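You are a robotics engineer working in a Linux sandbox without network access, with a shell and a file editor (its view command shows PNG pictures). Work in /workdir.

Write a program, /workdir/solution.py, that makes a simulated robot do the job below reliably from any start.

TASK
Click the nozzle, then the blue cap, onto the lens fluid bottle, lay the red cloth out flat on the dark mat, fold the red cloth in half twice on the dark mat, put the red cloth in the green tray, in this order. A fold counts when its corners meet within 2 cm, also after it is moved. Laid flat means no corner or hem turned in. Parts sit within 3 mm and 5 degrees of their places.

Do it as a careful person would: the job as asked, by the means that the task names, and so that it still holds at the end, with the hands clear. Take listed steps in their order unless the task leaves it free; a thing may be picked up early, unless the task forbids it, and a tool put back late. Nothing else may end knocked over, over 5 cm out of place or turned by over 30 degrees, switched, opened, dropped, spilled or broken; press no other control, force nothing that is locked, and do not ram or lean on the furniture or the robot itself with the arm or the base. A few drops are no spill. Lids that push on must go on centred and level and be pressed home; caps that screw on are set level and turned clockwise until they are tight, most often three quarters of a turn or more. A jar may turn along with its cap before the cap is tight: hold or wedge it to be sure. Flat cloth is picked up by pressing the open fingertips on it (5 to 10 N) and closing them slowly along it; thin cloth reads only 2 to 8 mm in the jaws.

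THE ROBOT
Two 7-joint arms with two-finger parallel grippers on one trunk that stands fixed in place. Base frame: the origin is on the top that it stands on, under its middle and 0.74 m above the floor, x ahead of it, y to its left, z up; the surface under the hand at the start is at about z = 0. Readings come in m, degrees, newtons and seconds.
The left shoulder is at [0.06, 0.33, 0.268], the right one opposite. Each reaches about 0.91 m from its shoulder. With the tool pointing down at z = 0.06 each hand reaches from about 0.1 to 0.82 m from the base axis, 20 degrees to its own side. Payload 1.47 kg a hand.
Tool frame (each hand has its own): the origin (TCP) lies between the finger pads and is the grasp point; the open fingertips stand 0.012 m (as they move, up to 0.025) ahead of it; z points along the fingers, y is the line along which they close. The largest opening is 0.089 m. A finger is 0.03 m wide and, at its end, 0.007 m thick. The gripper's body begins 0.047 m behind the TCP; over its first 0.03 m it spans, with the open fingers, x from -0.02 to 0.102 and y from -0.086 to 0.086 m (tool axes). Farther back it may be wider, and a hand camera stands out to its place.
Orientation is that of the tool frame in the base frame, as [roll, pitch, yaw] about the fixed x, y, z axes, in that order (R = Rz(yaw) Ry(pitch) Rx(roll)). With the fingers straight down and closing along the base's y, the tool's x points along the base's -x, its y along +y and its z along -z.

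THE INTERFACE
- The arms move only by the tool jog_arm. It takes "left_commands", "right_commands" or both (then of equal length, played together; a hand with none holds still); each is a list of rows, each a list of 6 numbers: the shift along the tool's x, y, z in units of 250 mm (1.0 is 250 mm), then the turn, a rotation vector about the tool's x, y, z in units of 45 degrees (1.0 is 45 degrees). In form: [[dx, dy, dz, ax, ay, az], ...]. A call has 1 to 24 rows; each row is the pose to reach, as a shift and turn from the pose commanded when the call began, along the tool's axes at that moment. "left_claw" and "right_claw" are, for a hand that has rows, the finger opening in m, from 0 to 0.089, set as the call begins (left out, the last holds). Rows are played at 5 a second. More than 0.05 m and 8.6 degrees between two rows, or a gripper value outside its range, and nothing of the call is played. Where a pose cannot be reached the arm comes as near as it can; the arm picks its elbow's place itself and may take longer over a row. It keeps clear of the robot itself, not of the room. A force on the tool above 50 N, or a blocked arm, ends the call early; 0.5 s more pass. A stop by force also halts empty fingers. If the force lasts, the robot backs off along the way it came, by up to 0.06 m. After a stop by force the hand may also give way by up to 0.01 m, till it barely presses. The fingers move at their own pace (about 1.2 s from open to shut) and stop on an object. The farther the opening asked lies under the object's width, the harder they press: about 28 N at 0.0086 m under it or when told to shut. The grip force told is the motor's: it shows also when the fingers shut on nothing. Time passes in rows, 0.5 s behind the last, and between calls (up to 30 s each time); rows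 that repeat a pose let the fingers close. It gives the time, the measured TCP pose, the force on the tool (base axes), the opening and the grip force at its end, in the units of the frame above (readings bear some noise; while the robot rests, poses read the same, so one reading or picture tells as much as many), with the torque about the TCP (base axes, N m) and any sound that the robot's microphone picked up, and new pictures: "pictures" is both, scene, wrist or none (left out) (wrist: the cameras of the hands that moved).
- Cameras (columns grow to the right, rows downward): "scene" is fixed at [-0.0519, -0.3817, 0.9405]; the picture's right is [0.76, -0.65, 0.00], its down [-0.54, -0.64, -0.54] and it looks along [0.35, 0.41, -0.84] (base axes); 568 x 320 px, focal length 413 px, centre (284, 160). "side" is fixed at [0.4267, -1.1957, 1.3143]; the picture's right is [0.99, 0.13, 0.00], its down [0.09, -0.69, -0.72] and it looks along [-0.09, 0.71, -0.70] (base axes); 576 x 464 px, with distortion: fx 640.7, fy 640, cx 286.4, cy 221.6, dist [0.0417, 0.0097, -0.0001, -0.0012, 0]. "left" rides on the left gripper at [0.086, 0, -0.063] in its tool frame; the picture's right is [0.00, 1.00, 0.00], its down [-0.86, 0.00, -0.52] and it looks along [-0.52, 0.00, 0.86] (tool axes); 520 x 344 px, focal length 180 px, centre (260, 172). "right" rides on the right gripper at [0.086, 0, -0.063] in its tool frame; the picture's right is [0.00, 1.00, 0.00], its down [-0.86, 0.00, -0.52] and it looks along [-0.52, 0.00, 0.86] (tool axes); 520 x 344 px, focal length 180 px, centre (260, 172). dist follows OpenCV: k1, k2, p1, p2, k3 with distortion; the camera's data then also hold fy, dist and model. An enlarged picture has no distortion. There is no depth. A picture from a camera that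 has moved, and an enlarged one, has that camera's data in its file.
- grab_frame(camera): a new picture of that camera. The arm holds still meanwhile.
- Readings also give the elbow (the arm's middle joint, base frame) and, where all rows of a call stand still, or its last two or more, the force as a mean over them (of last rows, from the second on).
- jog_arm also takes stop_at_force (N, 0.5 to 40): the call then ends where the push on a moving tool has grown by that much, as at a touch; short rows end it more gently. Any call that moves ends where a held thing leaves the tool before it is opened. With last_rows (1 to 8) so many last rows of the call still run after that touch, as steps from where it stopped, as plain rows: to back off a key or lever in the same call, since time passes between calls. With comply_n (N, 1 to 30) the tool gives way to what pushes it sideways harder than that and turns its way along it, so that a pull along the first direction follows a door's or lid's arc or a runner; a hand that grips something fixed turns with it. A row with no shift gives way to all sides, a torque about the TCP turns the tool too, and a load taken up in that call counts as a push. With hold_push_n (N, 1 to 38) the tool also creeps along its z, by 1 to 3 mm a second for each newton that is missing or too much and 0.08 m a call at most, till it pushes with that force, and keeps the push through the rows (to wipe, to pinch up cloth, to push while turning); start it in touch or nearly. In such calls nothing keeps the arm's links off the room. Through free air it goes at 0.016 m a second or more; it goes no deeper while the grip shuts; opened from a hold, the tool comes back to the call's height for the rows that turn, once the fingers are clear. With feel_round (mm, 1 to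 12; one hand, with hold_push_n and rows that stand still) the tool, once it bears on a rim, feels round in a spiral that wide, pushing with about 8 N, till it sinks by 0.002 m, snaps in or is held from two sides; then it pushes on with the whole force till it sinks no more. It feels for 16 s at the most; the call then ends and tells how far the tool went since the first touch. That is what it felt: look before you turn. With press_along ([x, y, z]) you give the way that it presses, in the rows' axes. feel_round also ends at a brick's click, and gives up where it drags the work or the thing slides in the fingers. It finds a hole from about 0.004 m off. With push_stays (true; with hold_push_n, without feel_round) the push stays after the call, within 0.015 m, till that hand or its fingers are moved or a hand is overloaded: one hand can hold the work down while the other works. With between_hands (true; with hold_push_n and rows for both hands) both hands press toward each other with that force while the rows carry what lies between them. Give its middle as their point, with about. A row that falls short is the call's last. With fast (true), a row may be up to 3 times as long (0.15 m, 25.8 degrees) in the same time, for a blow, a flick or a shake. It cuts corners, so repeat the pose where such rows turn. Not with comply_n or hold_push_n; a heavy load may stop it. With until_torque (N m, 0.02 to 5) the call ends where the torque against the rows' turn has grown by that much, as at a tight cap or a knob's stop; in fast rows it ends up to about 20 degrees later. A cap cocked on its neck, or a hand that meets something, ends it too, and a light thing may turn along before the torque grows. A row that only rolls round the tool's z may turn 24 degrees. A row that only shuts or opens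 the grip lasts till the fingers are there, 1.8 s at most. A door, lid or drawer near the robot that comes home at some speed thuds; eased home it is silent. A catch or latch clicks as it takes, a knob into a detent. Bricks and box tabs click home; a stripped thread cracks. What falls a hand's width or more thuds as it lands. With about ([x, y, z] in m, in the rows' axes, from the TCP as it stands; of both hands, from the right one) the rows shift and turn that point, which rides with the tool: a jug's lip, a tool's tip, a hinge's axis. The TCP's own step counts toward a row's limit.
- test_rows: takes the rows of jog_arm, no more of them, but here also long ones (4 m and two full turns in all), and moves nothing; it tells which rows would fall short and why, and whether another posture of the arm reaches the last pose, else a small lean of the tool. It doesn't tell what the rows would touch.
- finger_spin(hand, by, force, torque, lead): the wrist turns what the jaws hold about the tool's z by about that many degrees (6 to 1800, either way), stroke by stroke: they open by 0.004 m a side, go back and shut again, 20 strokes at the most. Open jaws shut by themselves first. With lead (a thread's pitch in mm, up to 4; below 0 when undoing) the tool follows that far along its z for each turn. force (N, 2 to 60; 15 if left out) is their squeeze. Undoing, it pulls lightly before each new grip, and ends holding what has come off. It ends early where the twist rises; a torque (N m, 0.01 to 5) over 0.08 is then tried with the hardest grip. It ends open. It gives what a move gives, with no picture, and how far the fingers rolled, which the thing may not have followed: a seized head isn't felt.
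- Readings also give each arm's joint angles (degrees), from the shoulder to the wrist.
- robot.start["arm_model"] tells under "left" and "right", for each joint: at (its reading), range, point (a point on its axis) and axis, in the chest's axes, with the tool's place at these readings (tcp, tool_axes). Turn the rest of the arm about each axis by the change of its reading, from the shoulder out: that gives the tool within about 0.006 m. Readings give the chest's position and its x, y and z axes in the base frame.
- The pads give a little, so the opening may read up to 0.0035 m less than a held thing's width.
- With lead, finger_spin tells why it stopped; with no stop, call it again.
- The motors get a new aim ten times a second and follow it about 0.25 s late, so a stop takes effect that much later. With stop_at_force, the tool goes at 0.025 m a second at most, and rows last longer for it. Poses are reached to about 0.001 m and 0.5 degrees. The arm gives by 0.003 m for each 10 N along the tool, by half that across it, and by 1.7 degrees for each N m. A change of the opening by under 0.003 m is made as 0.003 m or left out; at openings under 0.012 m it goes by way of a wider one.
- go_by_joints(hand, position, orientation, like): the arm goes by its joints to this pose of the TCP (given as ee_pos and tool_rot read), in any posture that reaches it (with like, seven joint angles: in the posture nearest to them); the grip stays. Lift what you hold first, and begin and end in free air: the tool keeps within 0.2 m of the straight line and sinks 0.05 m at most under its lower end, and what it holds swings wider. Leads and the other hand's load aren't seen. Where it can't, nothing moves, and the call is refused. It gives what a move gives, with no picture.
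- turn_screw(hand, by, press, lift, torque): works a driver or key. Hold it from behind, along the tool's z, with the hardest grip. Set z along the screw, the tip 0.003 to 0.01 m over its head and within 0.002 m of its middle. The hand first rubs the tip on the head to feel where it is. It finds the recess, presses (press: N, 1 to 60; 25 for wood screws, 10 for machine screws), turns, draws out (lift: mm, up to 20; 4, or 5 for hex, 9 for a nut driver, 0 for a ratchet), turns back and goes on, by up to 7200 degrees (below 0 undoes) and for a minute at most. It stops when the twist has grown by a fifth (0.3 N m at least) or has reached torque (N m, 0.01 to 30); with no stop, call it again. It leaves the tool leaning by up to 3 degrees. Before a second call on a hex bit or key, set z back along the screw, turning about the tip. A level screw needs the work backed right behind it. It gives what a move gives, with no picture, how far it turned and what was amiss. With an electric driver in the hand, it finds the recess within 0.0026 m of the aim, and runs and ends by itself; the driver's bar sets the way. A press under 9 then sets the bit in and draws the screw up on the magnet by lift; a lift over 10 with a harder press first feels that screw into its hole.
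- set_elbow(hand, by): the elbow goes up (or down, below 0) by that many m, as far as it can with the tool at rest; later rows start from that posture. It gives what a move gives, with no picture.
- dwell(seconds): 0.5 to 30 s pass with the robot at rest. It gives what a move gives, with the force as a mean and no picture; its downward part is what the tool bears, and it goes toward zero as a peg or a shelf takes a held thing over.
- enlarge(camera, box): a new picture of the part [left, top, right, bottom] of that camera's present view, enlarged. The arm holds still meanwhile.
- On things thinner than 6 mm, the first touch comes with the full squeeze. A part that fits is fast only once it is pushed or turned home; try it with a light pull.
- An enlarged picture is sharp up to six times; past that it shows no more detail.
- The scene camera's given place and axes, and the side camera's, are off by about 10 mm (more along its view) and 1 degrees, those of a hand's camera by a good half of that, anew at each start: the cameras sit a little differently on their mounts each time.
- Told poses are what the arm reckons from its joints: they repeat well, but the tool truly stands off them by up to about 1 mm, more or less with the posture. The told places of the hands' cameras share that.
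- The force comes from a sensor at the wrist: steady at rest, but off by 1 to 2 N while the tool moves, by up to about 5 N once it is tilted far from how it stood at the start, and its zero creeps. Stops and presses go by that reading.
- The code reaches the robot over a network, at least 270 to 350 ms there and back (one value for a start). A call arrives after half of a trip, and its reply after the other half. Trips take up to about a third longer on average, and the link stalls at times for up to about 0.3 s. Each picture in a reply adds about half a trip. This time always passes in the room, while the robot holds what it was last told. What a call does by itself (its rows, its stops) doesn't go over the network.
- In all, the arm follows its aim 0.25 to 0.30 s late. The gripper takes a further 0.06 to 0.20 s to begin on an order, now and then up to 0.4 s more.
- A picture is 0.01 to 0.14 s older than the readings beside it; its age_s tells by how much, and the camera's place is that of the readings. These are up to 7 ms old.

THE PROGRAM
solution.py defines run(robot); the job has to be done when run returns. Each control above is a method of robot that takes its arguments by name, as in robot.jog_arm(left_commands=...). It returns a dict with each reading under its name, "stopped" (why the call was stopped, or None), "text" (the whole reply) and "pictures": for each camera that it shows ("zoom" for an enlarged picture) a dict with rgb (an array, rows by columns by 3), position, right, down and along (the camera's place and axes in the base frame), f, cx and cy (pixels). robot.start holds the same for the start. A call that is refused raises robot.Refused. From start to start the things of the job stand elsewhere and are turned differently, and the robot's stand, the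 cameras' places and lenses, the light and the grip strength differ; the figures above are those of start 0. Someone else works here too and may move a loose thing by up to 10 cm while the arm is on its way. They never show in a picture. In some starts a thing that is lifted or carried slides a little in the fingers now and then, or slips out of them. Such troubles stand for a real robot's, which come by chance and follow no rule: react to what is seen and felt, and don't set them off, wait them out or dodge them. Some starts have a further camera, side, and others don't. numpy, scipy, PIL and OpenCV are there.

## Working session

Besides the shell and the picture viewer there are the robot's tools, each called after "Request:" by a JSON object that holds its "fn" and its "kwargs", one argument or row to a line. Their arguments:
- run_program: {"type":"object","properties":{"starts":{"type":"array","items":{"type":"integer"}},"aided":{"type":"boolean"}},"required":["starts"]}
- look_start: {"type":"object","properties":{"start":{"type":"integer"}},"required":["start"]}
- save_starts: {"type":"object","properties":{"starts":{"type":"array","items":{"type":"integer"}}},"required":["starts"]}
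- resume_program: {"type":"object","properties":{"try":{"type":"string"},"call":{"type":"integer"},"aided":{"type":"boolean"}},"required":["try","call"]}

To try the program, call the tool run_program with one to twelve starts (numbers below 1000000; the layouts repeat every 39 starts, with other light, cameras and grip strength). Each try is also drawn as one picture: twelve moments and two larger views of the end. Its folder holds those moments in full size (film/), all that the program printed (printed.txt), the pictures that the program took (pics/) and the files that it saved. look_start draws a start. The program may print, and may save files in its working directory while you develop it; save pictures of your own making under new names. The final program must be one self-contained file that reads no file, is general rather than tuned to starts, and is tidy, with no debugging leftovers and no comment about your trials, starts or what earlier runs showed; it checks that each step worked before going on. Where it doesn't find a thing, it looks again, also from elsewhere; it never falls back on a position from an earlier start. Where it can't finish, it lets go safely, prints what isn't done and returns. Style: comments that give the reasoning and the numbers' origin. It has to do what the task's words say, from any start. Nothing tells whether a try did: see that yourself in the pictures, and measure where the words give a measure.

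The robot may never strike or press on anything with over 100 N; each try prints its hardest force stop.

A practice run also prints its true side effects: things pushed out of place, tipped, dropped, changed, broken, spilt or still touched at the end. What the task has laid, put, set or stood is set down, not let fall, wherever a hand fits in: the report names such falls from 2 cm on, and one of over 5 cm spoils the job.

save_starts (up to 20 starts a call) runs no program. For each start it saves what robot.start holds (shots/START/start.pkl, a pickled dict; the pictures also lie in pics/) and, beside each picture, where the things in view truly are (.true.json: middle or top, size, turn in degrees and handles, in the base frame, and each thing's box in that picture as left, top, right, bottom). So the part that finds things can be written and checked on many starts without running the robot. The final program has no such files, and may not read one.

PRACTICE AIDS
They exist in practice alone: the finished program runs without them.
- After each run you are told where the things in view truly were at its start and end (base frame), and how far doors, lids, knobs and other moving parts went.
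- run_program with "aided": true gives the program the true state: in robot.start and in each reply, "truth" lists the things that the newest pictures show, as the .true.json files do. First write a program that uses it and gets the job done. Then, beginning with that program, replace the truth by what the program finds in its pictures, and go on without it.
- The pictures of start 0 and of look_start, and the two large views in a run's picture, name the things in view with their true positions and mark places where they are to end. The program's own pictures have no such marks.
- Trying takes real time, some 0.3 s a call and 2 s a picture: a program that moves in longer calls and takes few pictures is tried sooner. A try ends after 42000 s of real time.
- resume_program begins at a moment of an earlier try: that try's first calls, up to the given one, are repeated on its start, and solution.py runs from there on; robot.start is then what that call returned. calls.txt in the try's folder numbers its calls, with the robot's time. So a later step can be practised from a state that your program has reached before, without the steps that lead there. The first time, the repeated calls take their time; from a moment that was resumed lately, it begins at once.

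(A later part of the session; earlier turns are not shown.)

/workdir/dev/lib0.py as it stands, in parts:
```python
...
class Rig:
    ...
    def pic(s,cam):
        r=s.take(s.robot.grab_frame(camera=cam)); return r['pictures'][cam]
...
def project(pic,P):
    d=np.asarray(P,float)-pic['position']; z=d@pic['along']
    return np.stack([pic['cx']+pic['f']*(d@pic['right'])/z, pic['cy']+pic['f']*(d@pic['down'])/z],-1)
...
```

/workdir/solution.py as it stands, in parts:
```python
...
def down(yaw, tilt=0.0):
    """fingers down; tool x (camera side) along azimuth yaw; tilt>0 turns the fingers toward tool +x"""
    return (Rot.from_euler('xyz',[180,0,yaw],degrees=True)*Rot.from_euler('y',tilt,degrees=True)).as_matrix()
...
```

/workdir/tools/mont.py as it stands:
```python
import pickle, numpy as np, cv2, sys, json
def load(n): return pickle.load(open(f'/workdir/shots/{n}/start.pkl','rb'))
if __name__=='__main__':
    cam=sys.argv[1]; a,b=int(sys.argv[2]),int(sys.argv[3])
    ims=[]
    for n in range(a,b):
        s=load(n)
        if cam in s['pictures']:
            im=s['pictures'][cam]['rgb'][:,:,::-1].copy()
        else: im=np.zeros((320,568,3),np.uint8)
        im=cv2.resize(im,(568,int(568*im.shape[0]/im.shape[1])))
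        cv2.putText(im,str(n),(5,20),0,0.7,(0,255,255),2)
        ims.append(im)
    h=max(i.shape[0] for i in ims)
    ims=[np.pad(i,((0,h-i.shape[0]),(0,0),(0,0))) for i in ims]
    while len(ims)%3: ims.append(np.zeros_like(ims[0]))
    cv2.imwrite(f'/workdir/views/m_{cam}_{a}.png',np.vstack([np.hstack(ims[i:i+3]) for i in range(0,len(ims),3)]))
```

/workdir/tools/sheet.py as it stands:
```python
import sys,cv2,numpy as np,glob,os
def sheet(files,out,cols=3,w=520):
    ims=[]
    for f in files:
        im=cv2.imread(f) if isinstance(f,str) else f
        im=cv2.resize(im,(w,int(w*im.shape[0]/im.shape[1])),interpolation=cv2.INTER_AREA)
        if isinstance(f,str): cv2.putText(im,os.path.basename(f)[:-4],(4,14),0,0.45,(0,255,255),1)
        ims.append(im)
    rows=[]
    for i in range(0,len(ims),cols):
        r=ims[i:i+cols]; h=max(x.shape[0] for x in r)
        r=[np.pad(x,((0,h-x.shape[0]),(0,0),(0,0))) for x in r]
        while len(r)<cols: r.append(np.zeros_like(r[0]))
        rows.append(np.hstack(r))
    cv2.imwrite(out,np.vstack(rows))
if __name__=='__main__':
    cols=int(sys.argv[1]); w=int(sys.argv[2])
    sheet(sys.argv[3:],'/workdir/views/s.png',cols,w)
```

View /workdir/views/s.png

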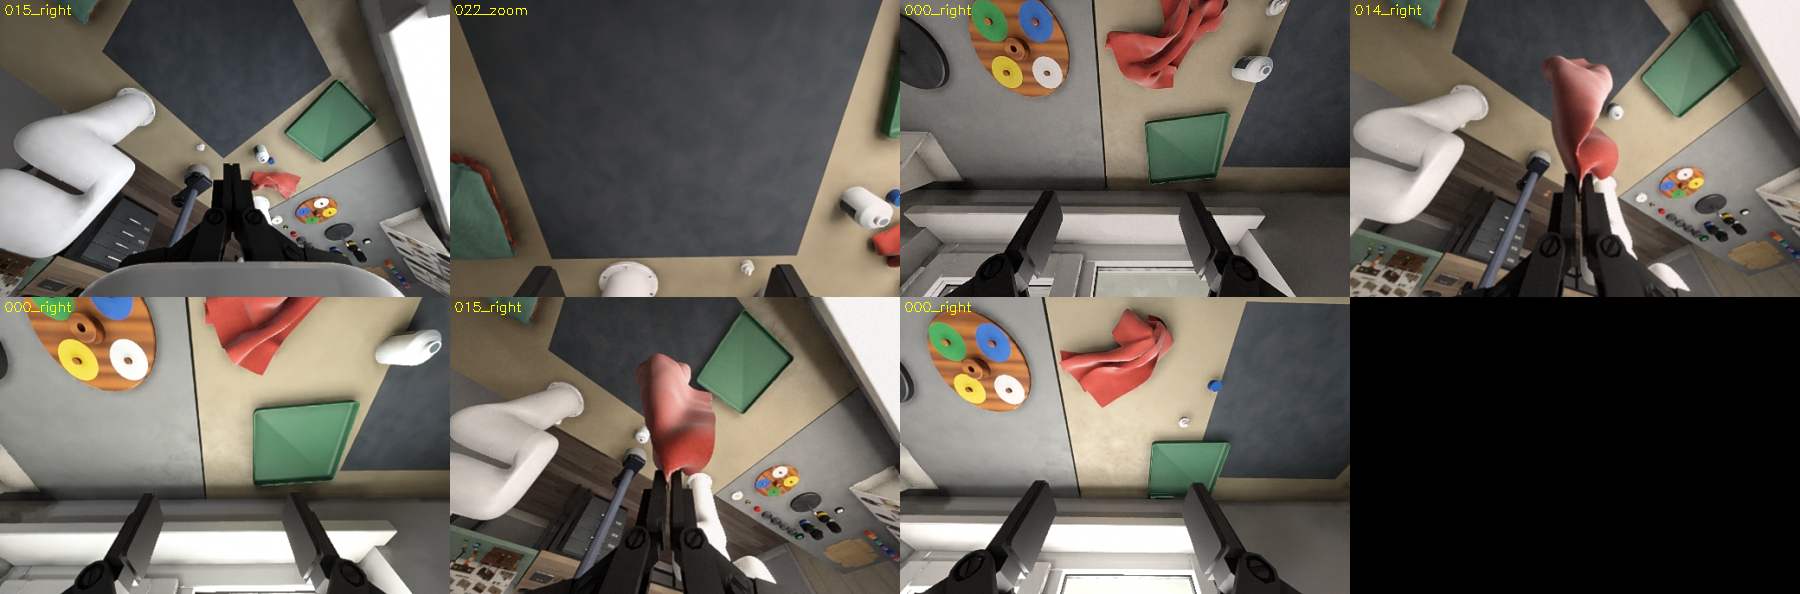

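```bash
cd /workdir; cat > tools/top.py <<'E'
import pickle,numpy as np,cv2,sys,json,glob
sys.path.insert(0,'/workdir/tools')
from mont import load
def top(pic,x0=-0.2,x1=0.9,y0=-0.75,y1=0.85,res=0.002,z=0):
    X,Y=np.meshgrid(np.arange(x1,x0,-res),np.arange(y1,y0,-res),indexing='ij')
    d=np.stack([X,Y,0*X+z],-1)-pic['position']; w=d@pic['along']
    u=pic['cx']+pic['f']*(d@pic['right'])/w; v=pic['cy']+pic['f']*(d@pic['down'])/w
    im=cv2.remap(pic['rgb'][:,:,::-1],u.astype('f')-.5,v.astype('f')-.5,cv2.INTER_LINEAR)
    im=(255*(im/255.)**0.7).astype(np.uint8)
    for x in np.arange(-0.2,0.9,0.1):
        r=int(round((x1-x)/res)); im[min(r,im.shape[0]-1),::4]=(0,255,255); cv2.putText(im,f'{x:.1f}',(0,r),0,0.4,(0,255,255))
    for y in np.arange(-0.7,0.85,0.1):
        c=int(round((y1-y)/res)); im[::4,c]=(0,255,255); cv2.putText(im,f'{y:.1f}',(c,10),0,0.4,(0,255,255))
    return im
if __name__=='__main__':
    ims=[top(load(int(n))['pictures'][c]) for n,c in [(23,'scene'),(15,'scene'),(25,'scene'),(10,'scene')]]
    cv2.imwrite('/workdir/views/s.png',np.vstack([np.hstack(ims[:2]),np.hstack(ims[2:])]))
E
python3 tools/top.py; python3 - <<'E'
import sys; sys.path.insert(0,'/workdir/tools')
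from mont import load
import numpy as np
for n in range(0,39,3):
    s=load(n); print(n,s['right_ee_pos'],s['right_joint angles'],s['left_joint angles'],s['pictures']['side']['position'])
E
```

```text
0 [0.3753, -0.2702, 0.3238] [72.1, -46.5, -40.8, 127.8, -28.3, 90.6, -139.0] [26.1, 5.0, 10.7, 108.6, -1.0, 66.5, -143.0] [ 0.4267 -1.1957  1.3143]
3 [0.4386, -0.3566, 0.2716] [67.2, -39.8, -55.7, 126.7, -32.4, 80.2, -155.0] [34.9, -9.7, 4.9, 115.1, 1.0, 74.3, -140.5] [0.2945 0.6117 0.8823]
6 [0.3504, -0.4031, 0.3375] [-50.3, -39.6, 24.6, 129.5, 15.4, 87.7, 148.5] [39.3, 5.5, 11.2, 98.8, -1.1, 75.7, -129.3] [ 0.4682 -1.1012  0.956 ]
9 [0.4048, -0.4098, 0.3644] [-62.1, -31.1, 35.5, 116.8, 17.4, 89.4, 149.1] [18.6, 22.0, 21.3, 80.4, -8.0, 79.0, -140.0] [ 0.0728 -1.2371  1.299 ]
12 [0.3769, -0.2684, 0.3486] [73.3, -45.1, -39.9, 123.2, -27.1, 93.9, -139.3] [41.3, -17.6, 5.4, 111.0, 1.6, 86.5, -133.5] [ 0.6098 -0.8121  1.0896]
15 [0.4292, -0.4803, 0.358] [-72.3, -21.4, 40.5, 111.0, 13.7, 85.7, 145.1] [24.6, 10.1, 17.1, 97.8, -3.1, 72.5, -137.6] [ 0.292  -0.7967  0.7431]
18 [0.3937, -0.4026, 0.3288] [-58.5, -34.2, 34.1, 125.1, 18.5, 84.5, 148.9] [27.8, 6.7, 11.1, 90.3, -1.3, 83.2, -141.1] [ 0.3383 -1.3077  1.2244]
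21 [0.4093, -0.4201, 0.3013] [-60.8, -30.2, 36.8, 126.7, 17.9, 78.8, 148.5] [26.5, 7.0, 12.8, 92.4, -1.6, 80.8, -140.4] [-0.3982 -0.9862  1.4693]
24 [0.3701, -0.2781, 0.3535] [72.5, -47.0, -39.0, 123.3, -27.6, 95.7, -139.4] [40.0, -11.5, -0.8, 114.7, -0.1, 76.7, -140.7] [0.4022 0.6682 0.8897]
27 [0.4187, -0.299, 0.2894] [64.5, -36.7, -46.1, 128.0, -25.9, 80.4, -150.7] [49.9, -18.2, -12.5, 120.1, -4.0, 77.7, -141.1] [ 0.047  -1.3798  1.0641]
30 [0.3609, -0.4879, 0.3734] [-60.9, -29.2, 23.9, 117.6, 11.4, 89.5, 140.1] [49.2, -4.0, 6.0, 97.5, 0.4, 86.4, -124.7] [ 0.464  -1.3948  1.1616]
33 [0.362, -0.2892, 0.3397] [70.7, -50.1, -38.7, 127.0, -28.8, 95.2, -139.4] [30.9, 8.1, 9.1, 91.6, -1.3, 80.3, -139.9] [ 0.3685 -1.3097  1.2388]
36 [0.4379, -0.3744, 0.318] [-66.1, -30.9, 46.1, 120.6, 22.2, 82.4, 152.9] [35.3, -10.0, 4.3, 110.5, 0.8, 79.2, -140.6] [-0.3418 -1.2054  1.1198]
```

View /workdir/views/s.png

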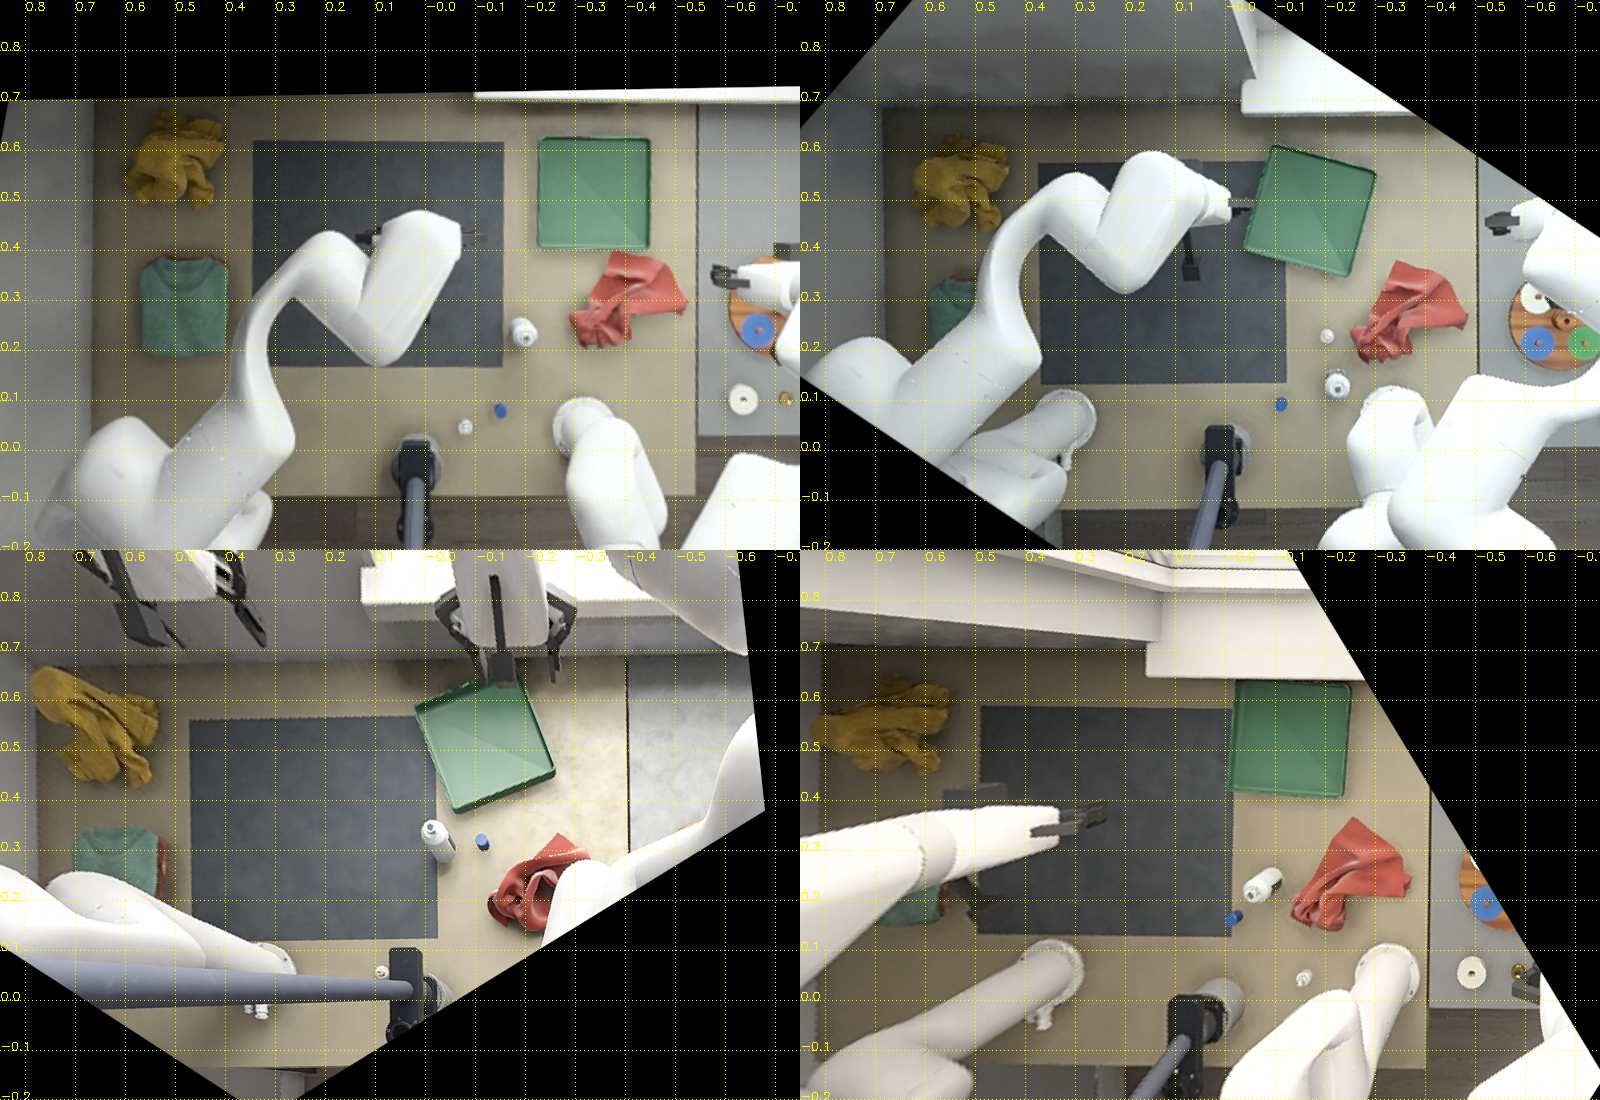

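```bash
cd /workdir
cat > dev/motion.py <<'E'
import cv2
import numpy as np
from scipy import ndimage, optimize
from scipy.spatial.transform import Rotation

HANDS = ("left", "right")
OTHER = {"left": "right", "right": "left"}
SHOULDER = {"left": np.array([0.06, 0.33, 0.268]), "right": np.array([0.06, -0.33, 0.268])}
ROW_TIME = 0.2      # rows are played at 5 a second
MAX_ROWS = 24       # rows in one call
OPEN = 0.089        # largest opening of the jaws


class Failed(Exception):
    """A step did not work; the message says which."""


def unit(v):
    v = np.asarray(v, float)
    return v / max(np.linalg.norm(v), 1e-12)


def dist(a, b):
    return float(np.linalg.norm(np.subtract(a, b)))


def azimuth(v):
    return float(np.degrees(np.arctan2(v[1], v[0])))


def heading(degrees):
    return np.array([np.cos(np.radians(degrees)), np.sin(np.radians(degrees))])


def left_of(v):
    return np.array([-v[1], v[0]])


def wrap(degrees, period=360.0):
    return (degrees + period / 2) % period - period / 2


class Pose:
    """A pose of the tool: the TCP, the azimuth of the camera's side (yaw), and a lean.

    The yaw is not wrapped, so it also says which way round the wrist has to turn. The lean is a
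    level vector, in degrees, toward which the fingers point away from straight down.
    """

    def __init__(self, xy, z, yaw, lean=(0.0, 0.0)):
        self.p = np.array([xy[0], xy[1], z], float)
        self.yaw = float(yaw)
        self.lean = np.array(lean, float)

    @property
    def xy(self):
        return self.p[:2]

    @property
    def z(self):
        return self.p[2]

    @property
    def R(self):
        tip = Rotation.from_rotvec([self.lean[1], -self.lean[0], 0.0], degrees=True)
        return (tip * Rotation.from_euler("xyz", [180, 0, self.yaw], degrees=True)).as_matrix()

    @staticmethod
    def from_matrix(p, R, yaw_near):
        lean = unit(R[:2, 2]) * np.degrees(np.arccos(np.clip(-R[2, 2], -1, 1)))
        upright = Rotation.from_rotvec([-lean[1], lean[0], 0.0], degrees=True).as_matrix() @ R
        return Pose(p, p[2], yaw_near + wrap(azimuth(upright[:, 0]) - yaw_near), lean)

    def but(self, xy=None, z=None, yaw=None, lean=None):
        return Pose(self.xy if xy is None else xy, self.z if z is None else z,
                    self.yaw if yaw is None else yaw, self.lean if lean is None else lean)

    def toward(self, other, t):
        p = self.p + (other.p - self.p) * t
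        return Pose(p, p[2], self.yaw + (other.yaw - self.yaw) * t,
                    self.lean + (other.lean - self.lean) * t)


def arm_azimuth(hand, xy):
    return azimuth(np.asarray(xy)[:2] - SHOULDER[hand][:2])


def arm_radius(hand, xy):
    return dist(np.asarray(xy)[:2], SHOULDER[hand][:2])


def wrist_yaw(hand, xy, yaw, period=360.0):
    """The equal of this yaw that leaves the last joint nearest the middle of its range."""
    middle = arm_azimuth(hand, xy)
    return middle + wrap(yaw - middle, period)


def stretch(hand, pose):
    """Distance from shoulder to wrist centre (arm model: 0.247 m up the tool, 0.076 m inward)."""
    along = pose.R[:, 2]
    flange = pose.p - 0.247 * along - SHOULDER[hand]
    return float(np.linalg.norm(flange - 0.076 * unit(flange - along * (flange @ along))))


def within_reach(hand, pose):
    """The pose, leant outward as far as the arm needs (it spans 0.649 m; 0.62 leaves some bend)."""
    outward = heading(arm_azimuth(hand, pose.xy))
    for lean in range(0, 70, 2):
        leant = pose.but(lean=pose.lean + outward * lean)
        if stretch(hand, leant) < 0.62:
            break
    return leant


class Arms:
    """The robot's two arms, moved in base coordinates."""

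    def __init__(self, robot):
        self.robot = robot
        self.reading = robot.start
        self.aim = {hand: self.measured(hand) for hand in HANDS}

    def note(self, reply):
        if "left_ee_pos" in reply:
            self.reading = reply
        return reply

    def measured(self, hand):
        p = np.array(self.reading[hand + "_ee_pos"], float)
        R = Rotation.from_euler("xyz", self.reading[hand + "_tool_rot"], degrees=True).as_matrix()
        # The last joint tells which turn the wrist is on; the two arms are mirror images.
        joint = self.reading[hand + "_joint angles"][6]
        return Pose.from_matrix(p, R, arm_azimuth(hand, p) + (joint if hand == "left" else -joint))

    def opening(self, hand):
        return self.reading[hand + "_grip_width"]

    def force(self, hand):
        return np.array(self.reading[hand + "_contact_force"], float)

    def rows(self, hand, poses):
        p, R = self.aim[hand].p, self.aim[hand].R
        return [[*map(float, R.T @ (pose.p - p) / 0.25),
                 *map(float, Rotation.from_matrix(R.T @ pose.R).as_rotvec(degrees=True) / 45)]
                for pose in poses]

    def play(self, paths, claw=None, **options):
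        """Play equally long lists of poses, one a row. True if they were all reached."""
        for first in range(0, len(next(iter(paths.values()))), MAX_ROWS):
            call = dict(options)
            for hand, path in paths.items():
                call[hand + "_commands"] = self.rows(hand, path[first:first + MAX_ROWS])
                if claw is not None and first == 0:
                    call[hand + "_claw"] = float(claw[hand] if isinstance(claw, dict) else claw)
            reply = self.note(self.robot.jog_arm(**call))
            cut = bool(reply["stopped"]) or "out of reach" in reply["text"]
            for hand, path in paths.items():
                last = path[first:first + MAX_ROWS][-1]
                self.aim[hand] = self.measured(hand) if cut or "hold_push_n" in options else last
            if cut:
                return False
        return True

    def move(self, goals, speed=0.22, turn=40.0, rest=0, **options):
        """Go through poses (a pose or a list for each hand) in straight lines, the hands in step."""
        goals = {hand: goal if isinstance(goal, list) else [goal] for hand, goal in goals.items()}
        paths = {hand: [self.aim[hand]] for hand in goals}
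        for leg in zip(*goals.values()):
            starts = [path[-1] for path in paths.values()]
            seconds = max(max(dist(a.p, b.p) / speed, (abs(a.yaw - b.yaw) + dist(a.lean, b.lean)) / turn)
                          for a, b in zip(starts, leg))
            count = max(1, int(np.ceil(seconds / ROW_TIME)))
            for path, a, b in zip(paths.values(), starts, leg):
                path += [a.toward(b, step / count) for step in range(1, count + 1)]
        return self.play({hand: path[1:] + path[-1:] * rest for hand, path in paths.items()}, **options)

    def stay(self, hands, rows=1, **options):
        return self.play({hand: [self.aim[hand]] * rows for hand in hands}, **options)
E
cat > dev/devtools.py <<'E'

# ---------------------------------------------------------------- dev only
import time, json, pickle, traceback
np.set_printoptions(precision=4, suppress=True, linewidth=200)
_LOG=open('log.txt','w'); _T0=time.time()
def LOG(*a): print(*a,file=_LOG,flush=True)
def extra(r):
    return ' / '.join(l for l in r['text'].split('\n') if not l.startswith(('time','left_','right_','chest')) and 'joints allow' not in l)
class Spy:
    """wraps robot: logs each call, keeps truth"""
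    def __init__(s,robot):
        s._r=robot; s.start=robot.start; s.Refused=robot.Refused; s.truth={}; s.n=0; s._t(robot.start)
    def _t(s,r):
        for t in r.get('truth') or []: s.truth[t['name']]=t
    def __getattr__(s,name):
        f=getattr(s._r,name)
        def g(**kw):
            r=f(**kw); s._t(r); s.n+=1
            if name in ('jog_arm','go_by_joints','dwell','set_elbow'):
                hs=[h for h in HANDS if h+'_commands' in kw or kw.get('hand')==h] or HANDS
                o={k:v for k,v in kw.items() if not k.endswith('commands')}
                LOG(f"  #{s.n} {name} t{r['time']} real{time.time()-_T0:.0f}",o,*[f"| {h[0]} n{len(kw.get(h+'_commands',[]))} {r[h+'_ee_pos']} F{r[h+'_contact_force']} w{r[h+'_grip_width']} g{r[h+'_grasp_force']}" for h in hs],extra(r)[:260])
            return r
        return g
def truecloth(a,tag=''):
    a.note(a.robot.grab_frame(camera='scene')) if 'red cloth' not in a.robot.truth or tag!='nopic' else None
    t=a.robot.truth['red cloth']; LOG(tag,'CLOTH',t['own_corners'],'open',t['lies_open'],'top',t['top_z']); return np.array(t['own_corners'])
def project(pic,P):
    d=np.asarray(P,float)-pic['position']; z=d@pic['along']
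    return np.stack([pic['cx']+pic['f']*(d@pic['right'])/z, pic['cy']+pic['f']*(d@pic['down'])/z],-1)
def snap(a,cam,P=None,zoom=1,name=None):
    pic=a.note(a.robot.grab_frame(camera=cam))['pictures'][cam]
    if P is not None:
        u,v=project(pic,P); H,W=pic['rgb'].shape[:2]; w,h=W/zoom,H/zoom
        l=np.clip(u-w/2,0,W-w); t=np.clip(v-h/2,0,H-h)
        pic=a.robot.enlarge(camera=cam,box=[int(l),int(t),int(l+w),int(t+h)])['pictures']['zoom']
    if name: cv2.imwrite(f'v_{name}.png',pic['rgb'][:,:,::-1])
    return pic
def variant(robot):
    return int(abs(robot.start['right_ee_pos'][0]*1e4+robot.start['left_ee_pos'][1]*1e4))
E
cat > dev/x1.py <<'E'
PARK={'left':Pose((0.25,0.50),0.30,-20),'right':Pose((0.30,-0.33),0.30,60)}
def pinch(a,poses,opening=0.04,F=7):
    a.move({h:p.but(z=0.042) for h,p in poses.items()},claw=opening)
    for h,p in poses.items(): a.move({h:p.but(z=0.01)},speed=0.025,stop_at_force=3)
    a.stay(poses,2,claw=0.0,hold_push_n=F)
def view(a,c,name,zoom=1.5):
    a.move({'left':Pose(c+heading(-20)*0.06,0.3,-20)},speed=0.3,turn=80,fast=True,rest=1)
    snap(a,'left',[*c,0],zoom,name); return truecloth(a,'nopic')
def hang_lay(a,h,M,d,rel):
    """lay along d (from tail to held end); turn the hang so that the flaps point rel degrees from d"""
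    start=M-d*0.16
    p=within_reach(h,Pose(start,0.43,a.aim[h].yaw)); a.move({h:p})
    c=truecloth(a,'hang'); k=np.argmin(c[:,2]); flap=(c[(k+1)%4]+c[(k+3)%4])/2-c[k]
    turn=wrap(azimuth(d)+rel-azimuth(flap)); yaw=wrist_yaw(h,start,p.yaw+turn)
    yaw=np.clip(yaw,arm_azimuth(h,start)-150,arm_azimuth(h,start)+150)
    a.move({h:p.but(yaw=yaw)},rest=3); c=truecloth(a,'turned'); k=np.argmin(c[:,2]); flap=(c[(k+1)%4]+c[(k+3)%4])/2-c[k]
    LOG('want rel',rel,'got',wrap(azimuth(flap)-azimuth(d)))
    a.move({h:[within_reach(h,Pose(start+d*x,z,yaw)) for x,z in ((0,0.38),(0.1,0.22),(0.22,0.1),(0.33,0.035))]},speed=0.15)
    a.stay([h],claw=0.04); a.move({h:a.aim[h].but(z=0.2)})
def run(robot):
    a=Arms(Spy(robot)); T=a.robot.truth; v=variant(robot); rel=(0,90,180)[v%3]
    M=np.array(T['dark mat']['top'][:2])
    a.move(PARK,speed=0.3,turn=90,fast=True,rest=1)
    c=truecloth(a); mid=np.array(T['red cloth']['centre'])
    k=np.argmax(np.linalg.norm((c-mid)[:,:2],axis=1)-c[:,2]-[arm_radius('right',q)<0.23 for q in c]); u=unit((mid-c[k])[:2]); g=c[k,:2]+u*0.022
    P=Pose(g,0.12,wrist_yaw('right',g,azimuth(u)+90,180)); a.move({'right':P})
    pinch(a,{'right':P})
    a.move({'right':[P.but(z=0.2),within_reach('right',P.but(xy=(0.35,-0.25),z=0.5)),within_reach('right',P.but(xy=M+(0,-0.1),z=0.5))]})
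    d=heading(-60)
    hang_lay(a,'right',M,d,rel); a.move({'right':PARK['right']})
    c=view(a,M,f'1_rel{rel}')
    k=np.argmin(c[:,:2]@d); u=unit(np.array(T['red cloth']['centre'][:2])-c[k,:2]); g=c[k,:2]+u*0.022
    P=Pose(g,0.12,wrist_yaw('left',g,azimuth(u)+90,180)); a.move({'left':P})
    pinch(a,{'left':P})
    a.move({'left':[P.but(z=0.2)]})
    hang_lay(a,'left',M,heading(90),rel)
    c=view(a,M,f'2_rel{rel}')
E
cat dev/motion.py dev/devtools.py dev/x1.py > solution.py
```

```text
(no output)
```

Request:
{"fn": "run_program", "kwargs": {
  "starts": [1,2,3,4,5,6,7,9],
  "aided": true
}}

```text
start 1: the program ran to its end; ended at 82 s after 33 calls; force stops 0; side effects: none; picture: runs/007_start1/film.png
truly, at the start (base frame, m): lens fluid bottle middle [0.261, -0.082, 0.037], turned -107.0 degrees; white dropper nozzle middle [0.107, 0.08, 0.014], turned 165.0 degrees; blue dropper cap middle [0.266, -0.152, 0.01], turned 27.0 degrees; red cloth middle [0.202, -0.256, 0.014], its own corners [[0.13, -0.196, 0.002], [0.093, -0.235, 0.001], [0.185, -0.386, 0.001], [0.312, -0.322, 0.001]], 29% lying open; dark mat top [0.355, 0.23, 0.0], turned 90.0 degrees; cloth tray top [0.499, -0.165, 0.004], turned -78.0 degrees; green tray middle [0.499, -0.165, 0.011], turned -78.0 degrees; pegged wooden platter middle [0.255, -0.57, 0.019], turned -90.0 degrees
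truly, at the end (base frame, m): lens fluid bottle middle [0.261, -0.082, 0.037], turned -107.0 degrees; white dropper nozzle middle [0.107, 0.08, 0.014], turned 165.0 degrees; blue dropper cap middle [0.266, -0.152, 0.01], turned 27.0 degrees; red cloth middle [0.348, 0.25, 0.011], its own corners [[0.394, 0.289, 0.001], [0.356, 0.425, 0.001], [0.262, 0.28, 0.001], [0.33, 0.112, 0.001]], 45% lying open; dark mat top [0.355, 0.23, 0.0], turned 90.0 degrees; cloth tray top [0.499, -0.165, 0.004], turned -78.0 degrees; pegged wooden platter middle [0.255, -0.57, 0.019], turned -90.0 degrees; green tray middle [0.499, -0.165, 0.011], turned -78.0 degrees; nylon glide ring middle [0.07, -0.495, 0.006], turned 90.0 degrees

start 2: the program ran to its end; ended at 73 s after 34 calls; force stops 0; side effects: none; picture: runs/007_start2/film.png
truly, at the start (base frame, m): lens fluid bottle middle [0.338, -0.168, 0.037], turned -85.0 degrees; white dropper nozzle middle [0.229, -0.148, 0.014], turned 170.0 degrees; blue dropper cap middle [0.201, -0.196, 0.01], turned -138.0 degrees; red cloth middle [0.278, -0.351, 0.017], its own corners [[0.198, -0.278, 0.005], [0.236, -0.343, 0.001], [0.272, -0.481, 0.001], [0.382, -0.324, 0.003]], 29% lying open; dark mat top [0.405, 0.13, 0.0], turned 90.0 degrees; cloth tray top [0.564, -0.263, 0.004], turned -82.0 degrees; green tray middle [0.564, -0.263, 0.011], turned -82.0 degrees; pegged wooden platter middle [0.305, -0.67, 0.019], turned -90.0 degrees; window handle middle [0.779, -0.594, 0.537], turned to 0.0 degrees (shut 0.0, open 90.0)
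truly, at the end (base frame, m): lens fluid bottle middle [0.338, -0.168, 0.037], turned -85.0 degrees; white dropper nozzle middle [0.229, -0.148, 0.014], turned 170.0 degrees; blue dropper cap middle [0.201, -0.196, 0.01], turned -138.0 degrees; red cloth middle [0.434, 0.111, 0.009], its own corners [[0.371, 0.24, 0.004], [0.338, 0.167, 0.001], [0.548, 0.0, 0.001], [0.414, 0.102, 0.001]], 37% lying open; dark mat top [0.405, 0.13, 0.0], turned 90.0 degrees; cloth tray top [0.564, -0.263, 0.004], turned -82.0 degrees; green tray middle [0.564, -0.263, 0.011], turned -82.0 degrees; nylon glide ring middle [0.12, -0.595, 0.006], turned 90.0 degrees; pegged wooden platter middle [0.305, -0.67, 0.019], turned -90.0 degrees
truly, parts that move: window handle turns from 0 (shut) to 90 (open) degrees: 0 at the start, 0 to 0 on the way, 0 at the end

start 3: the program ran to its end; ended at 86 s after 35 calls; force stops 0; side effects: none; picture: runs/007_start3/film.png
truly, at the start (base frame, m): lens fluid bottle middle [0.364, -0.093, 0.037], turned 169.0 degrees; white dropper nozzle middle [0.146, -0.059, 0.014], turned 163.0 degrees; blue dropper cap middle [0.216, -0.139, 0.01], turned -54.0 degrees; red cloth middle [0.258, -0.297, 0.015], its own corners [[0.187, -0.221, 0.002], [0.149, -0.289, 0.017], [0.249, -0.437, 0.001], [0.346, -0.272, 0.001]], 31% lying open; dark mat top [0.405, 0.18, 0.0], turned 90.0 degrees; cloth tray top [0.601, -0.198, 0.004], turned -91.0 degrees; green tray middle [0.601, -0.198, 0.011], turned -91.0 degrees; pegged wooden platter middle [0.305, -0.62, 0.019], turned -90.0 degrees
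truly, at the end (base frame, m): lens fluid bottle middle [0.364, -0.093, 0.037], turned 169.0 degrees; white dropper nozzle middle [0.146, -0.059, 0.014], turned 163.0 degrees; blue dropper cap middle [0.216, -0.139, 0.01], turned -54.0 degrees; red cloth middle [0.413, 0.25, 0.012], its own corners [[0.412, 0.155, 0.049], [0.416, 0.317, 0.011], [0.397, 0.371, 0.01], [0.408, 0.168, 0.001]], 34% lying open; dark mat top [0.405, 0.18, 0.0], turned 90.0 degrees; cloth tray top [0.601, -0.198, 0.004], turned -91.0 degrees; nylon glide ring middle [0.12, -0.545, 0.006], turned 90.0 degrees; pegged wooden platter middle [0.305, -0.62, 0.019], turned -90.0 degrees; green tray middle [0.601, -0.198, 0.011], turned -91.0 degrees

start 4: the program ran to its end; ended at 75 s after 34 calls; force stops 0; side effects: none; picture: runs/007_start4/film.png
truly, at the start (base frame, m): lens fluid bottle middle [0.334, -0.086, 0.037], turned -135.0 degrees; white dropper nozzle middle [0.213, -0.155, 0.014], turned 49.0 degrees; blue dropper cap middle [0.15, -0.017, 0.01], turned 162.0 degrees; red cloth middle [0.255, -0.299, 0.017], its own corners [[0.171, -0.231, 0.006], [0.192, -0.301, 0.001], [0.268, -0.43, 0.001], [0.379, -0.32, 0.003]], 28% lying open; dark mat top [0.405, 0.18, 0.0], turned 90.0 degrees; cloth tray top [0.546, -0.214, 0.004], turned -85.0 degrees; green tray middle [0.546, -0.214, 0.011], turned -85.0 degrees; pegged wooden platter middle [0.305, -0.62, 0.019], turned -90.0 degrees; nylon glide ring middle [0.12, -0.545, 0.006], turned 90.0 degrees
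truly, at the end (base frame, m): lens fluid bottle middle [0.334, -0.086, 0.037], turned -135.0 degrees; white dropper nozzle middle [0.213, -0.155, 0.014], turned 49.0 degrees; blue dropper cap middle [0.15, -0.017, 0.01], turned 162.0 degrees; red cloth middle [0.4, 0.209, 0.013], its own corners [[0.424, 0.264, 0.002], [0.356, 0.219, 0.001], [0.367, 0.125, 0.011], [0.453, 0.077, 0.001]], 37% lying open; dark mat top [0.405, 0.18, 0.0], turned 90.0 degrees; cloth tray top [0.546, -0.214, 0.004], turned -85.0 degrees; green tray middle [0.546, -0.214, 0.011], turned -85.0 degrees; nylon glide ring middle [0.12, -0.545, 0.006], turned 90.0 degrees; pegged wooden platter middle [0.305, -0.62, 0.019], turned -90.0 degrees

start 5: the program ran to its end; ended at 69 s after 33 calls; force stops 0; side effects: none; picture: runs/007_start5/film.png
truly, at the start (base frame, m): lens fluid bottle middle [0.129, 0.038, 0.037], turned -63.0 degrees; white dropper nozzle middle [0.327, -0.136, 0.014], turned 64.0 degrees; blue dropper cap middle [0.128, -0.04, 0.01], turned -149.0 degrees; red cloth middle [0.27, -0.279, 0.014], its own corners [[0.184, -0.219, 0.001], [0.226, -0.3, 0.001], [0.275, -0.408, 0.001], [0.384, -0.327, 0.001]], 28% lying open; dark mat top [0.405, 0.18, 0.0], turned 90.0 degrees; cloth tray top [0.523, -0.09, 0.004], turned -84.0 degrees; green tray middle [0.523, -0.09, 0.011], turned -84.0 degrees
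truly, at the end (base frame, m): lens fluid bottle middle [0.129, 0.038, 0.037], turned -63.0 degrees; white dropper nozzle middle [0.327, -0.136, 0.014], turned 64.0 degrees; blue dropper cap middle [0.128, -0.04, 0.01], turned -149.0 degrees; red cloth middle [0.373, 0.269, 0.013], its own corners [[0.367, 0.309, 0.002], [0.4, 0.354, 0.001], [0.394, 0.224, 0.001], [0.362, 0.126, 0.027]], 28% lying open; dark mat top [0.405, 0.18, 0.0], turned 90.0 degrees; cloth tray top [0.523, -0.107, 0.004], turned -82.0 degrees; green tray middle [0.523, -0.107, 0.011], turned -82.0 degrees; nylon glide ring middle [0.12, -0.545, 0.006], turned 90.0 degrees; pegged wooden platter middle [0.305, -0.62, 0.019], turned -90.0 degrees

start 6: the program ran to its end; ended at 77 s after 33 calls; force stops 0; side effects: none; picture: runs/007_start6/film.png
truly, at the start (base frame, m): lens fluid bottle middle [0.087, -0.083, 0.037], turned -135.0 degrees; white dropper nozzle middle [0.427, -0.238, 0.014], turned -159.0 degrees; blue dropper cap middle [0.332, -0.188, 0.01], turned -167.0 degrees; red cloth middle [0.278, -0.404, 0.015], its own corners [[0.204, -0.356, 0.004], [0.234, -0.415, 0.001], [0.267, -0.542, 0.002], [0.395, -0.456, 0.001]], 29% lying open; dark mat top [0.405, 0.08, 0.0], turned 90.0 degrees; cloth tray top [0.594, -0.203, 0.004], turned -88.0 degrees; green tray middle [0.594, -0.203, 0.011], turned -88.0 degrees
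truly, at the end (base frame, m): lens fluid bottle middle [0.087, -0.083, 0.037], turned -135.0 degrees; white dropper nozzle middle [0.427, -0.238, 0.014], turned -159.0 degrees; blue dropper cap middle [0.332, -0.188, 0.01], turned -167.0 degrees; red cloth middle [0.418, 0.158, 0.011], its own corners [[0.31, 0.167, 0.001], [0.415, 0.023, 0.008], [0.506, 0.021, 0.001], [0.392, 0.245, 0.008]], 44% lying open; dark mat top [0.405, 0.08, 0.0], turned 90.0 degrees; cloth tray top [0.594, -0.204, 0.004], turned -88.0 degrees; green tray middle [0.594, -0.204, 0.011], turned -88.0 degrees

start 7: the program ran to its end; ended at 72 s after 33 calls; force stops 0; side effects: none; picture: runs/007_start7/film.png
truly, at the start (base frame, m): lens fluid bottle middle [0.282, -0.086, 0.037], turned -90.0 degrees; white dropper nozzle middle [0.219, -0.109, 0.014], turned 65.0 degrees; blue dropper cap middle [0.157, -0.174, 0.01], turned -83.0 degrees; red cloth middle [0.253, -0.299, 0.016], its own corners [[0.167, -0.235, 0.01], [0.219, -0.281, 0.001], [0.233, -0.427, 0.001], [0.378, -0.292, 0.001]], 31% lying open; dark mat top [0.355, 0.18, 0.0], turned 90.0 degrees; cloth tray top [0.527, -0.219, 0.004], turned -115.0 degrees; pegged wooden platter middle [0.255, -0.62, 0.019], turned -90.0 degrees; green tray middle [0.527, -0.219, 0.011], turned -115.0 degrees
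truly, at the end (base frame, m): lens fluid bottle middle [0.282, -0.086, 0.037], turned -90.0 degrees; white dropper nozzle middle [0.219, -0.109, 0.014], turned 65.0 degrees; blue dropper cap middle [0.157, -0.174, 0.01], turned -83.0 degrees; red cloth middle [0.34, 0.256, 0.011], its own corners [[0.38, 0.187, 0.001], [0.335, 0.354, 0.002], [0.305, 0.198, 0.001], [0.346, 0.091, 0.004]], 43% lying open; dark mat top [0.355, 0.18, 0.0], turned 90.0 degrees; cloth tray top [0.524, -0.22, 0.004], turned -115.0 degrees; green tray middle [0.524, -0.22, 0.011], turned -115.0 degrees; pegged wooden platter middle [0.255, -0.62, 0.019], turned -90.0 degrees; nylon glide ring middle [0.07, -0.545, 0.006], turned 90.0 degrees

start 9: the program ran to its end; ended at 72 s after 33 calls; force stops 0; side effects: none; picture: runs/007_start9/film.png
truly, at the start (base frame, m): lens fluid bottle middle [0.299, -0.079, 0.037], turned 71.0 degrees; white dropper nozzle middle [0.197, -0.188, 0.014], turned -138.0 degrees; blue dropper cap middle [0.156, -0.074, 0.01], turned 0.0 degrees; red cloth middle [0.264, -0.3, 0.014], its own corners [[0.196, -0.225, 0.005], [0.151, -0.284, 0.02], [0.261, -0.441, 0.001], [0.383, -0.36, 0.001]], 32% lying open; dark mat top [0.405, 0.18, 0.0], turned 90.0 degrees; cloth tray top [0.584, -0.097, 0.004], turned -70.0 degrees; green tray middle [0.584, -0.097, 0.011], turned -70.0 degrees; pegged wooden platter middle [0.305, -0.62, 0.019], turned -90.0 degrees; window handle middle [0.779, -0.544, 0.537], turned to 0.0 degrees (shut 0.0, open 90.0)
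truly, at the end (base frame, m): lens fluid bottle middle [0.299, -0.079, 0.037], turned 71.0 degrees; white dropper nozzle middle [0.197, -0.188, 0.014], turned -138.0 degrees; blue dropper cap middle [0.156, -0.074, 0.01], turned 0.0 degrees; red cloth middle [0.402, 0.268, 0.009], its own corners [[0.4, 0.133, 0.001], [0.367, 0.329, 0.008], [0.42, 0.239, 0.022], [0.395, 0.206, 0.001]], 29% lying open; dark mat top [0.405, 0.18, 0.0], turned 90.0 degrees; cloth tray top [0.584, -0.097, 0.004], turned -70.0 degrees; nylon glide ring middle [0.12, -0.545, 0.006], turned 90.0 degrees; green tray middle [0.584, -0.097, 0.011], turned -70.0 degrees; pegged wooden platter middle [0.305, -0.62, 0.019], turned -90.0 degrees
truly, parts that move: window handle turns from 0 (shut) to 90 (open) degrees: 0 at the start, 0 to 0 on the way, 0 at the end
```

```bash
cd /workdir; ls runs/007_start1; for n in 1 3 4; do grep -vE '^  #.*g[0-9.]+ $' runs/007_start$n/log.txt | cut -c1-230 | grep -v 'force on the tool'; grep "claw': 0.0," runs/007_start$n/log.txt | cut -c1-200; done
cat > tools/vs.py <<'E'
import sys,glob,cv2,os
sys.path.insert(0,'/workdir/tools')
from sheet import sheet
# vs.py run pattern cols width
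fs=[]
for d in sorted(glob.glob(f'/workdir/runs/{sys.argv[1]}*'),key=lambda d:(len(d),d)):
    for f in sorted(glob.glob(d+'/'+sys.argv[2])):
        im=cv2.imread(f); w=int(sys.argv[4]); im=cv2.resize(im,(w,w*im.shape[0]//im.shape[1]),interpolation=cv2.INTER_AREA)
        cv2.putText(im,d.split('start')[-1]+' '+os.path.basename(f)[:-4],(4,14),0,0.45,(0,255,255),1); fs.append(im)
sheet(fs,'/workdir/views/s.png',int(sys.argv[3]),int(sys.argv[4]))
E
python3 tools/vs.py 007 'v_*.png' 4 440
```

```text
calls.txt
film
film.png
log.txt
pics
printed.txt
solution.py
v_1_rel0.png
v_2_rel0.png
 CLOTH [[0.13, -0.196, 0.002], [0.093, -0.235, 0.001], [0.185, -0.386, 0.001], [0.312, -0.322, 0.001]] open 0.29 top 0.045
hang CLOTH [[0.283, 0.294, 0.21], [0.321, 0.424, 0.045], [0.303, 0.313, 0.143], [0.278, 0.383, 0.404]] open 0.15 top 0.428
turned CLOTH [[0.332, 0.348, 0.202], [0.222, 0.448, 0.048], [0.357, 0.33, 0.149], [0.278, 0.384, 0.404]] open 0.16 top 0.427
want rel 0 got 18.337442798342778
nopic CLOTH [[0.414, 0.194, 0.002], [0.233, 0.316, 0.004], [0.433, 0.199, 0.001], [0.435, 0.076, 0.001]] open 0.41 top 0.04
hang CLOTH [[0.317, 0.13, 0.184], [0.354, 0.07, 0.399], [0.323, -0.007, 0.162], [0.41, 0.064, 0.058]] open 0.16 top 0.416
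turned CLOTH [[0.416, 0.11, 0.183], [0.356, 0.069, 0.4], [0.289, 0.12, 0.162], [0.353, 0.033, 0.056]] open 0.15 top 0.417
want rel 0 got 0.3493601795027814
nopic CLOTH [[0.394, 0.289, 0.001], [0.356, 0.425, 0.001], [0.262, 0.28, 0.001], [0.33, 0.112, 0.001]] open 0.45 top 0.042
 CLOTH [[0.187, -0.221, 0.002], [0.149, -0.289, 0.017], [0.249, -0.437, 0.001], [0.346, -0.272, 0.001]] open 0.31 top 0.047
hang CLOTH [[0.302, 0.335, 0.187], [0.342, 0.356, 0.039], [0.372, 0.306, 0.125], [0.329, 0.345, 0.393]] open 0.15 top 0.416
turned CLOTH [[0.361, 0.339, 0.176], [0.338, 0.337, 0.035], [0.313, 0.311, 0.136], [0.332, 0.325, 0.386]] open 0.14 top 0.414
want rel 180 got -34.763641690726445
nopic CLOTH [[0.452, 0.201, 0.004], [0.352, 0.298, 0.003], [0.361, 0.287, 0.003], [0.464, 0.021, 0.001]] open 0.44 top 0.029
hang CLOTH [[0.35, 0.041, 0.217], [0.387, 0.026, 0.374], [0.406, 0.02, 0.413], [0.43, -0.046, 0.131]] open 0.13 top 0.421
turned CLOTH [[0.443, -0.024, 0.202], [0.423, 0.004, 0.371], [0.404, 0.019, 0.412], [0.409, 0.092, 0.131]] open 0.14 top 0.417
want rel 180 got -171.27661935831702
nopic CLOTH [[0.412, 0.155, 0.049], [0.416, 0.317, 0.011], [0.397, 0.371, 0.01], [0.408, 0.168, 0.001]] open 0.34 top 0.049
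 CLOTH [[0.171, -0.231, 0.006], [0.192, -0.301, 0.001], [0.268, -0.43, 0.001], [0.379, -0.32, 0.003]] open 0.28 top 0.053
hang CLOTH [[0.397, 0.303, 0.095], [0.31, 0.34, 0.14], [0.333, 0.287, 0.412], [0.314, 0.274, 0.267]] open 0.11 top 0.426
turned CLOTH [[0.31, 0.325, 0.075], [0.381, 0.342, 0.142], [0.294, 0.33, 0.396], [0.289, 0.363, 0.236]] open 0.11 top 0.417
want rel 90 got 107.72631099390634
nopic CLOTH [[0.339, 0.228, 0.001], [0.532, 0.253, 0.001], [0.442, 0.025, 0.015], [0.372, 0.129, 0.004]] open 0.52 top 0.035
hang CLOTH [[0.373, 0.052, 0.367], [0.445, 0.057, 0.224], [0.343, 0.013, 0.149], [0.393, -0.04, 0.136]] open 0.12 top 0.414
turned CLOTH [[0.368, 0.021, 0.368], [0.382, 0.088, 0.227], [0.39, -0.027, 0.144], [0.457, -0.041, 0.134]] open 0.12 top 0.413
want rel 90 got 64.02560603756868
nopic CLOTH [[0.424, 0.264, 0.002], [0.356, 0.219, 0.001], [0.367, 0.125, 0.011], [0.453, 0.077, 0.001]] open 0.37 top 0.044
```

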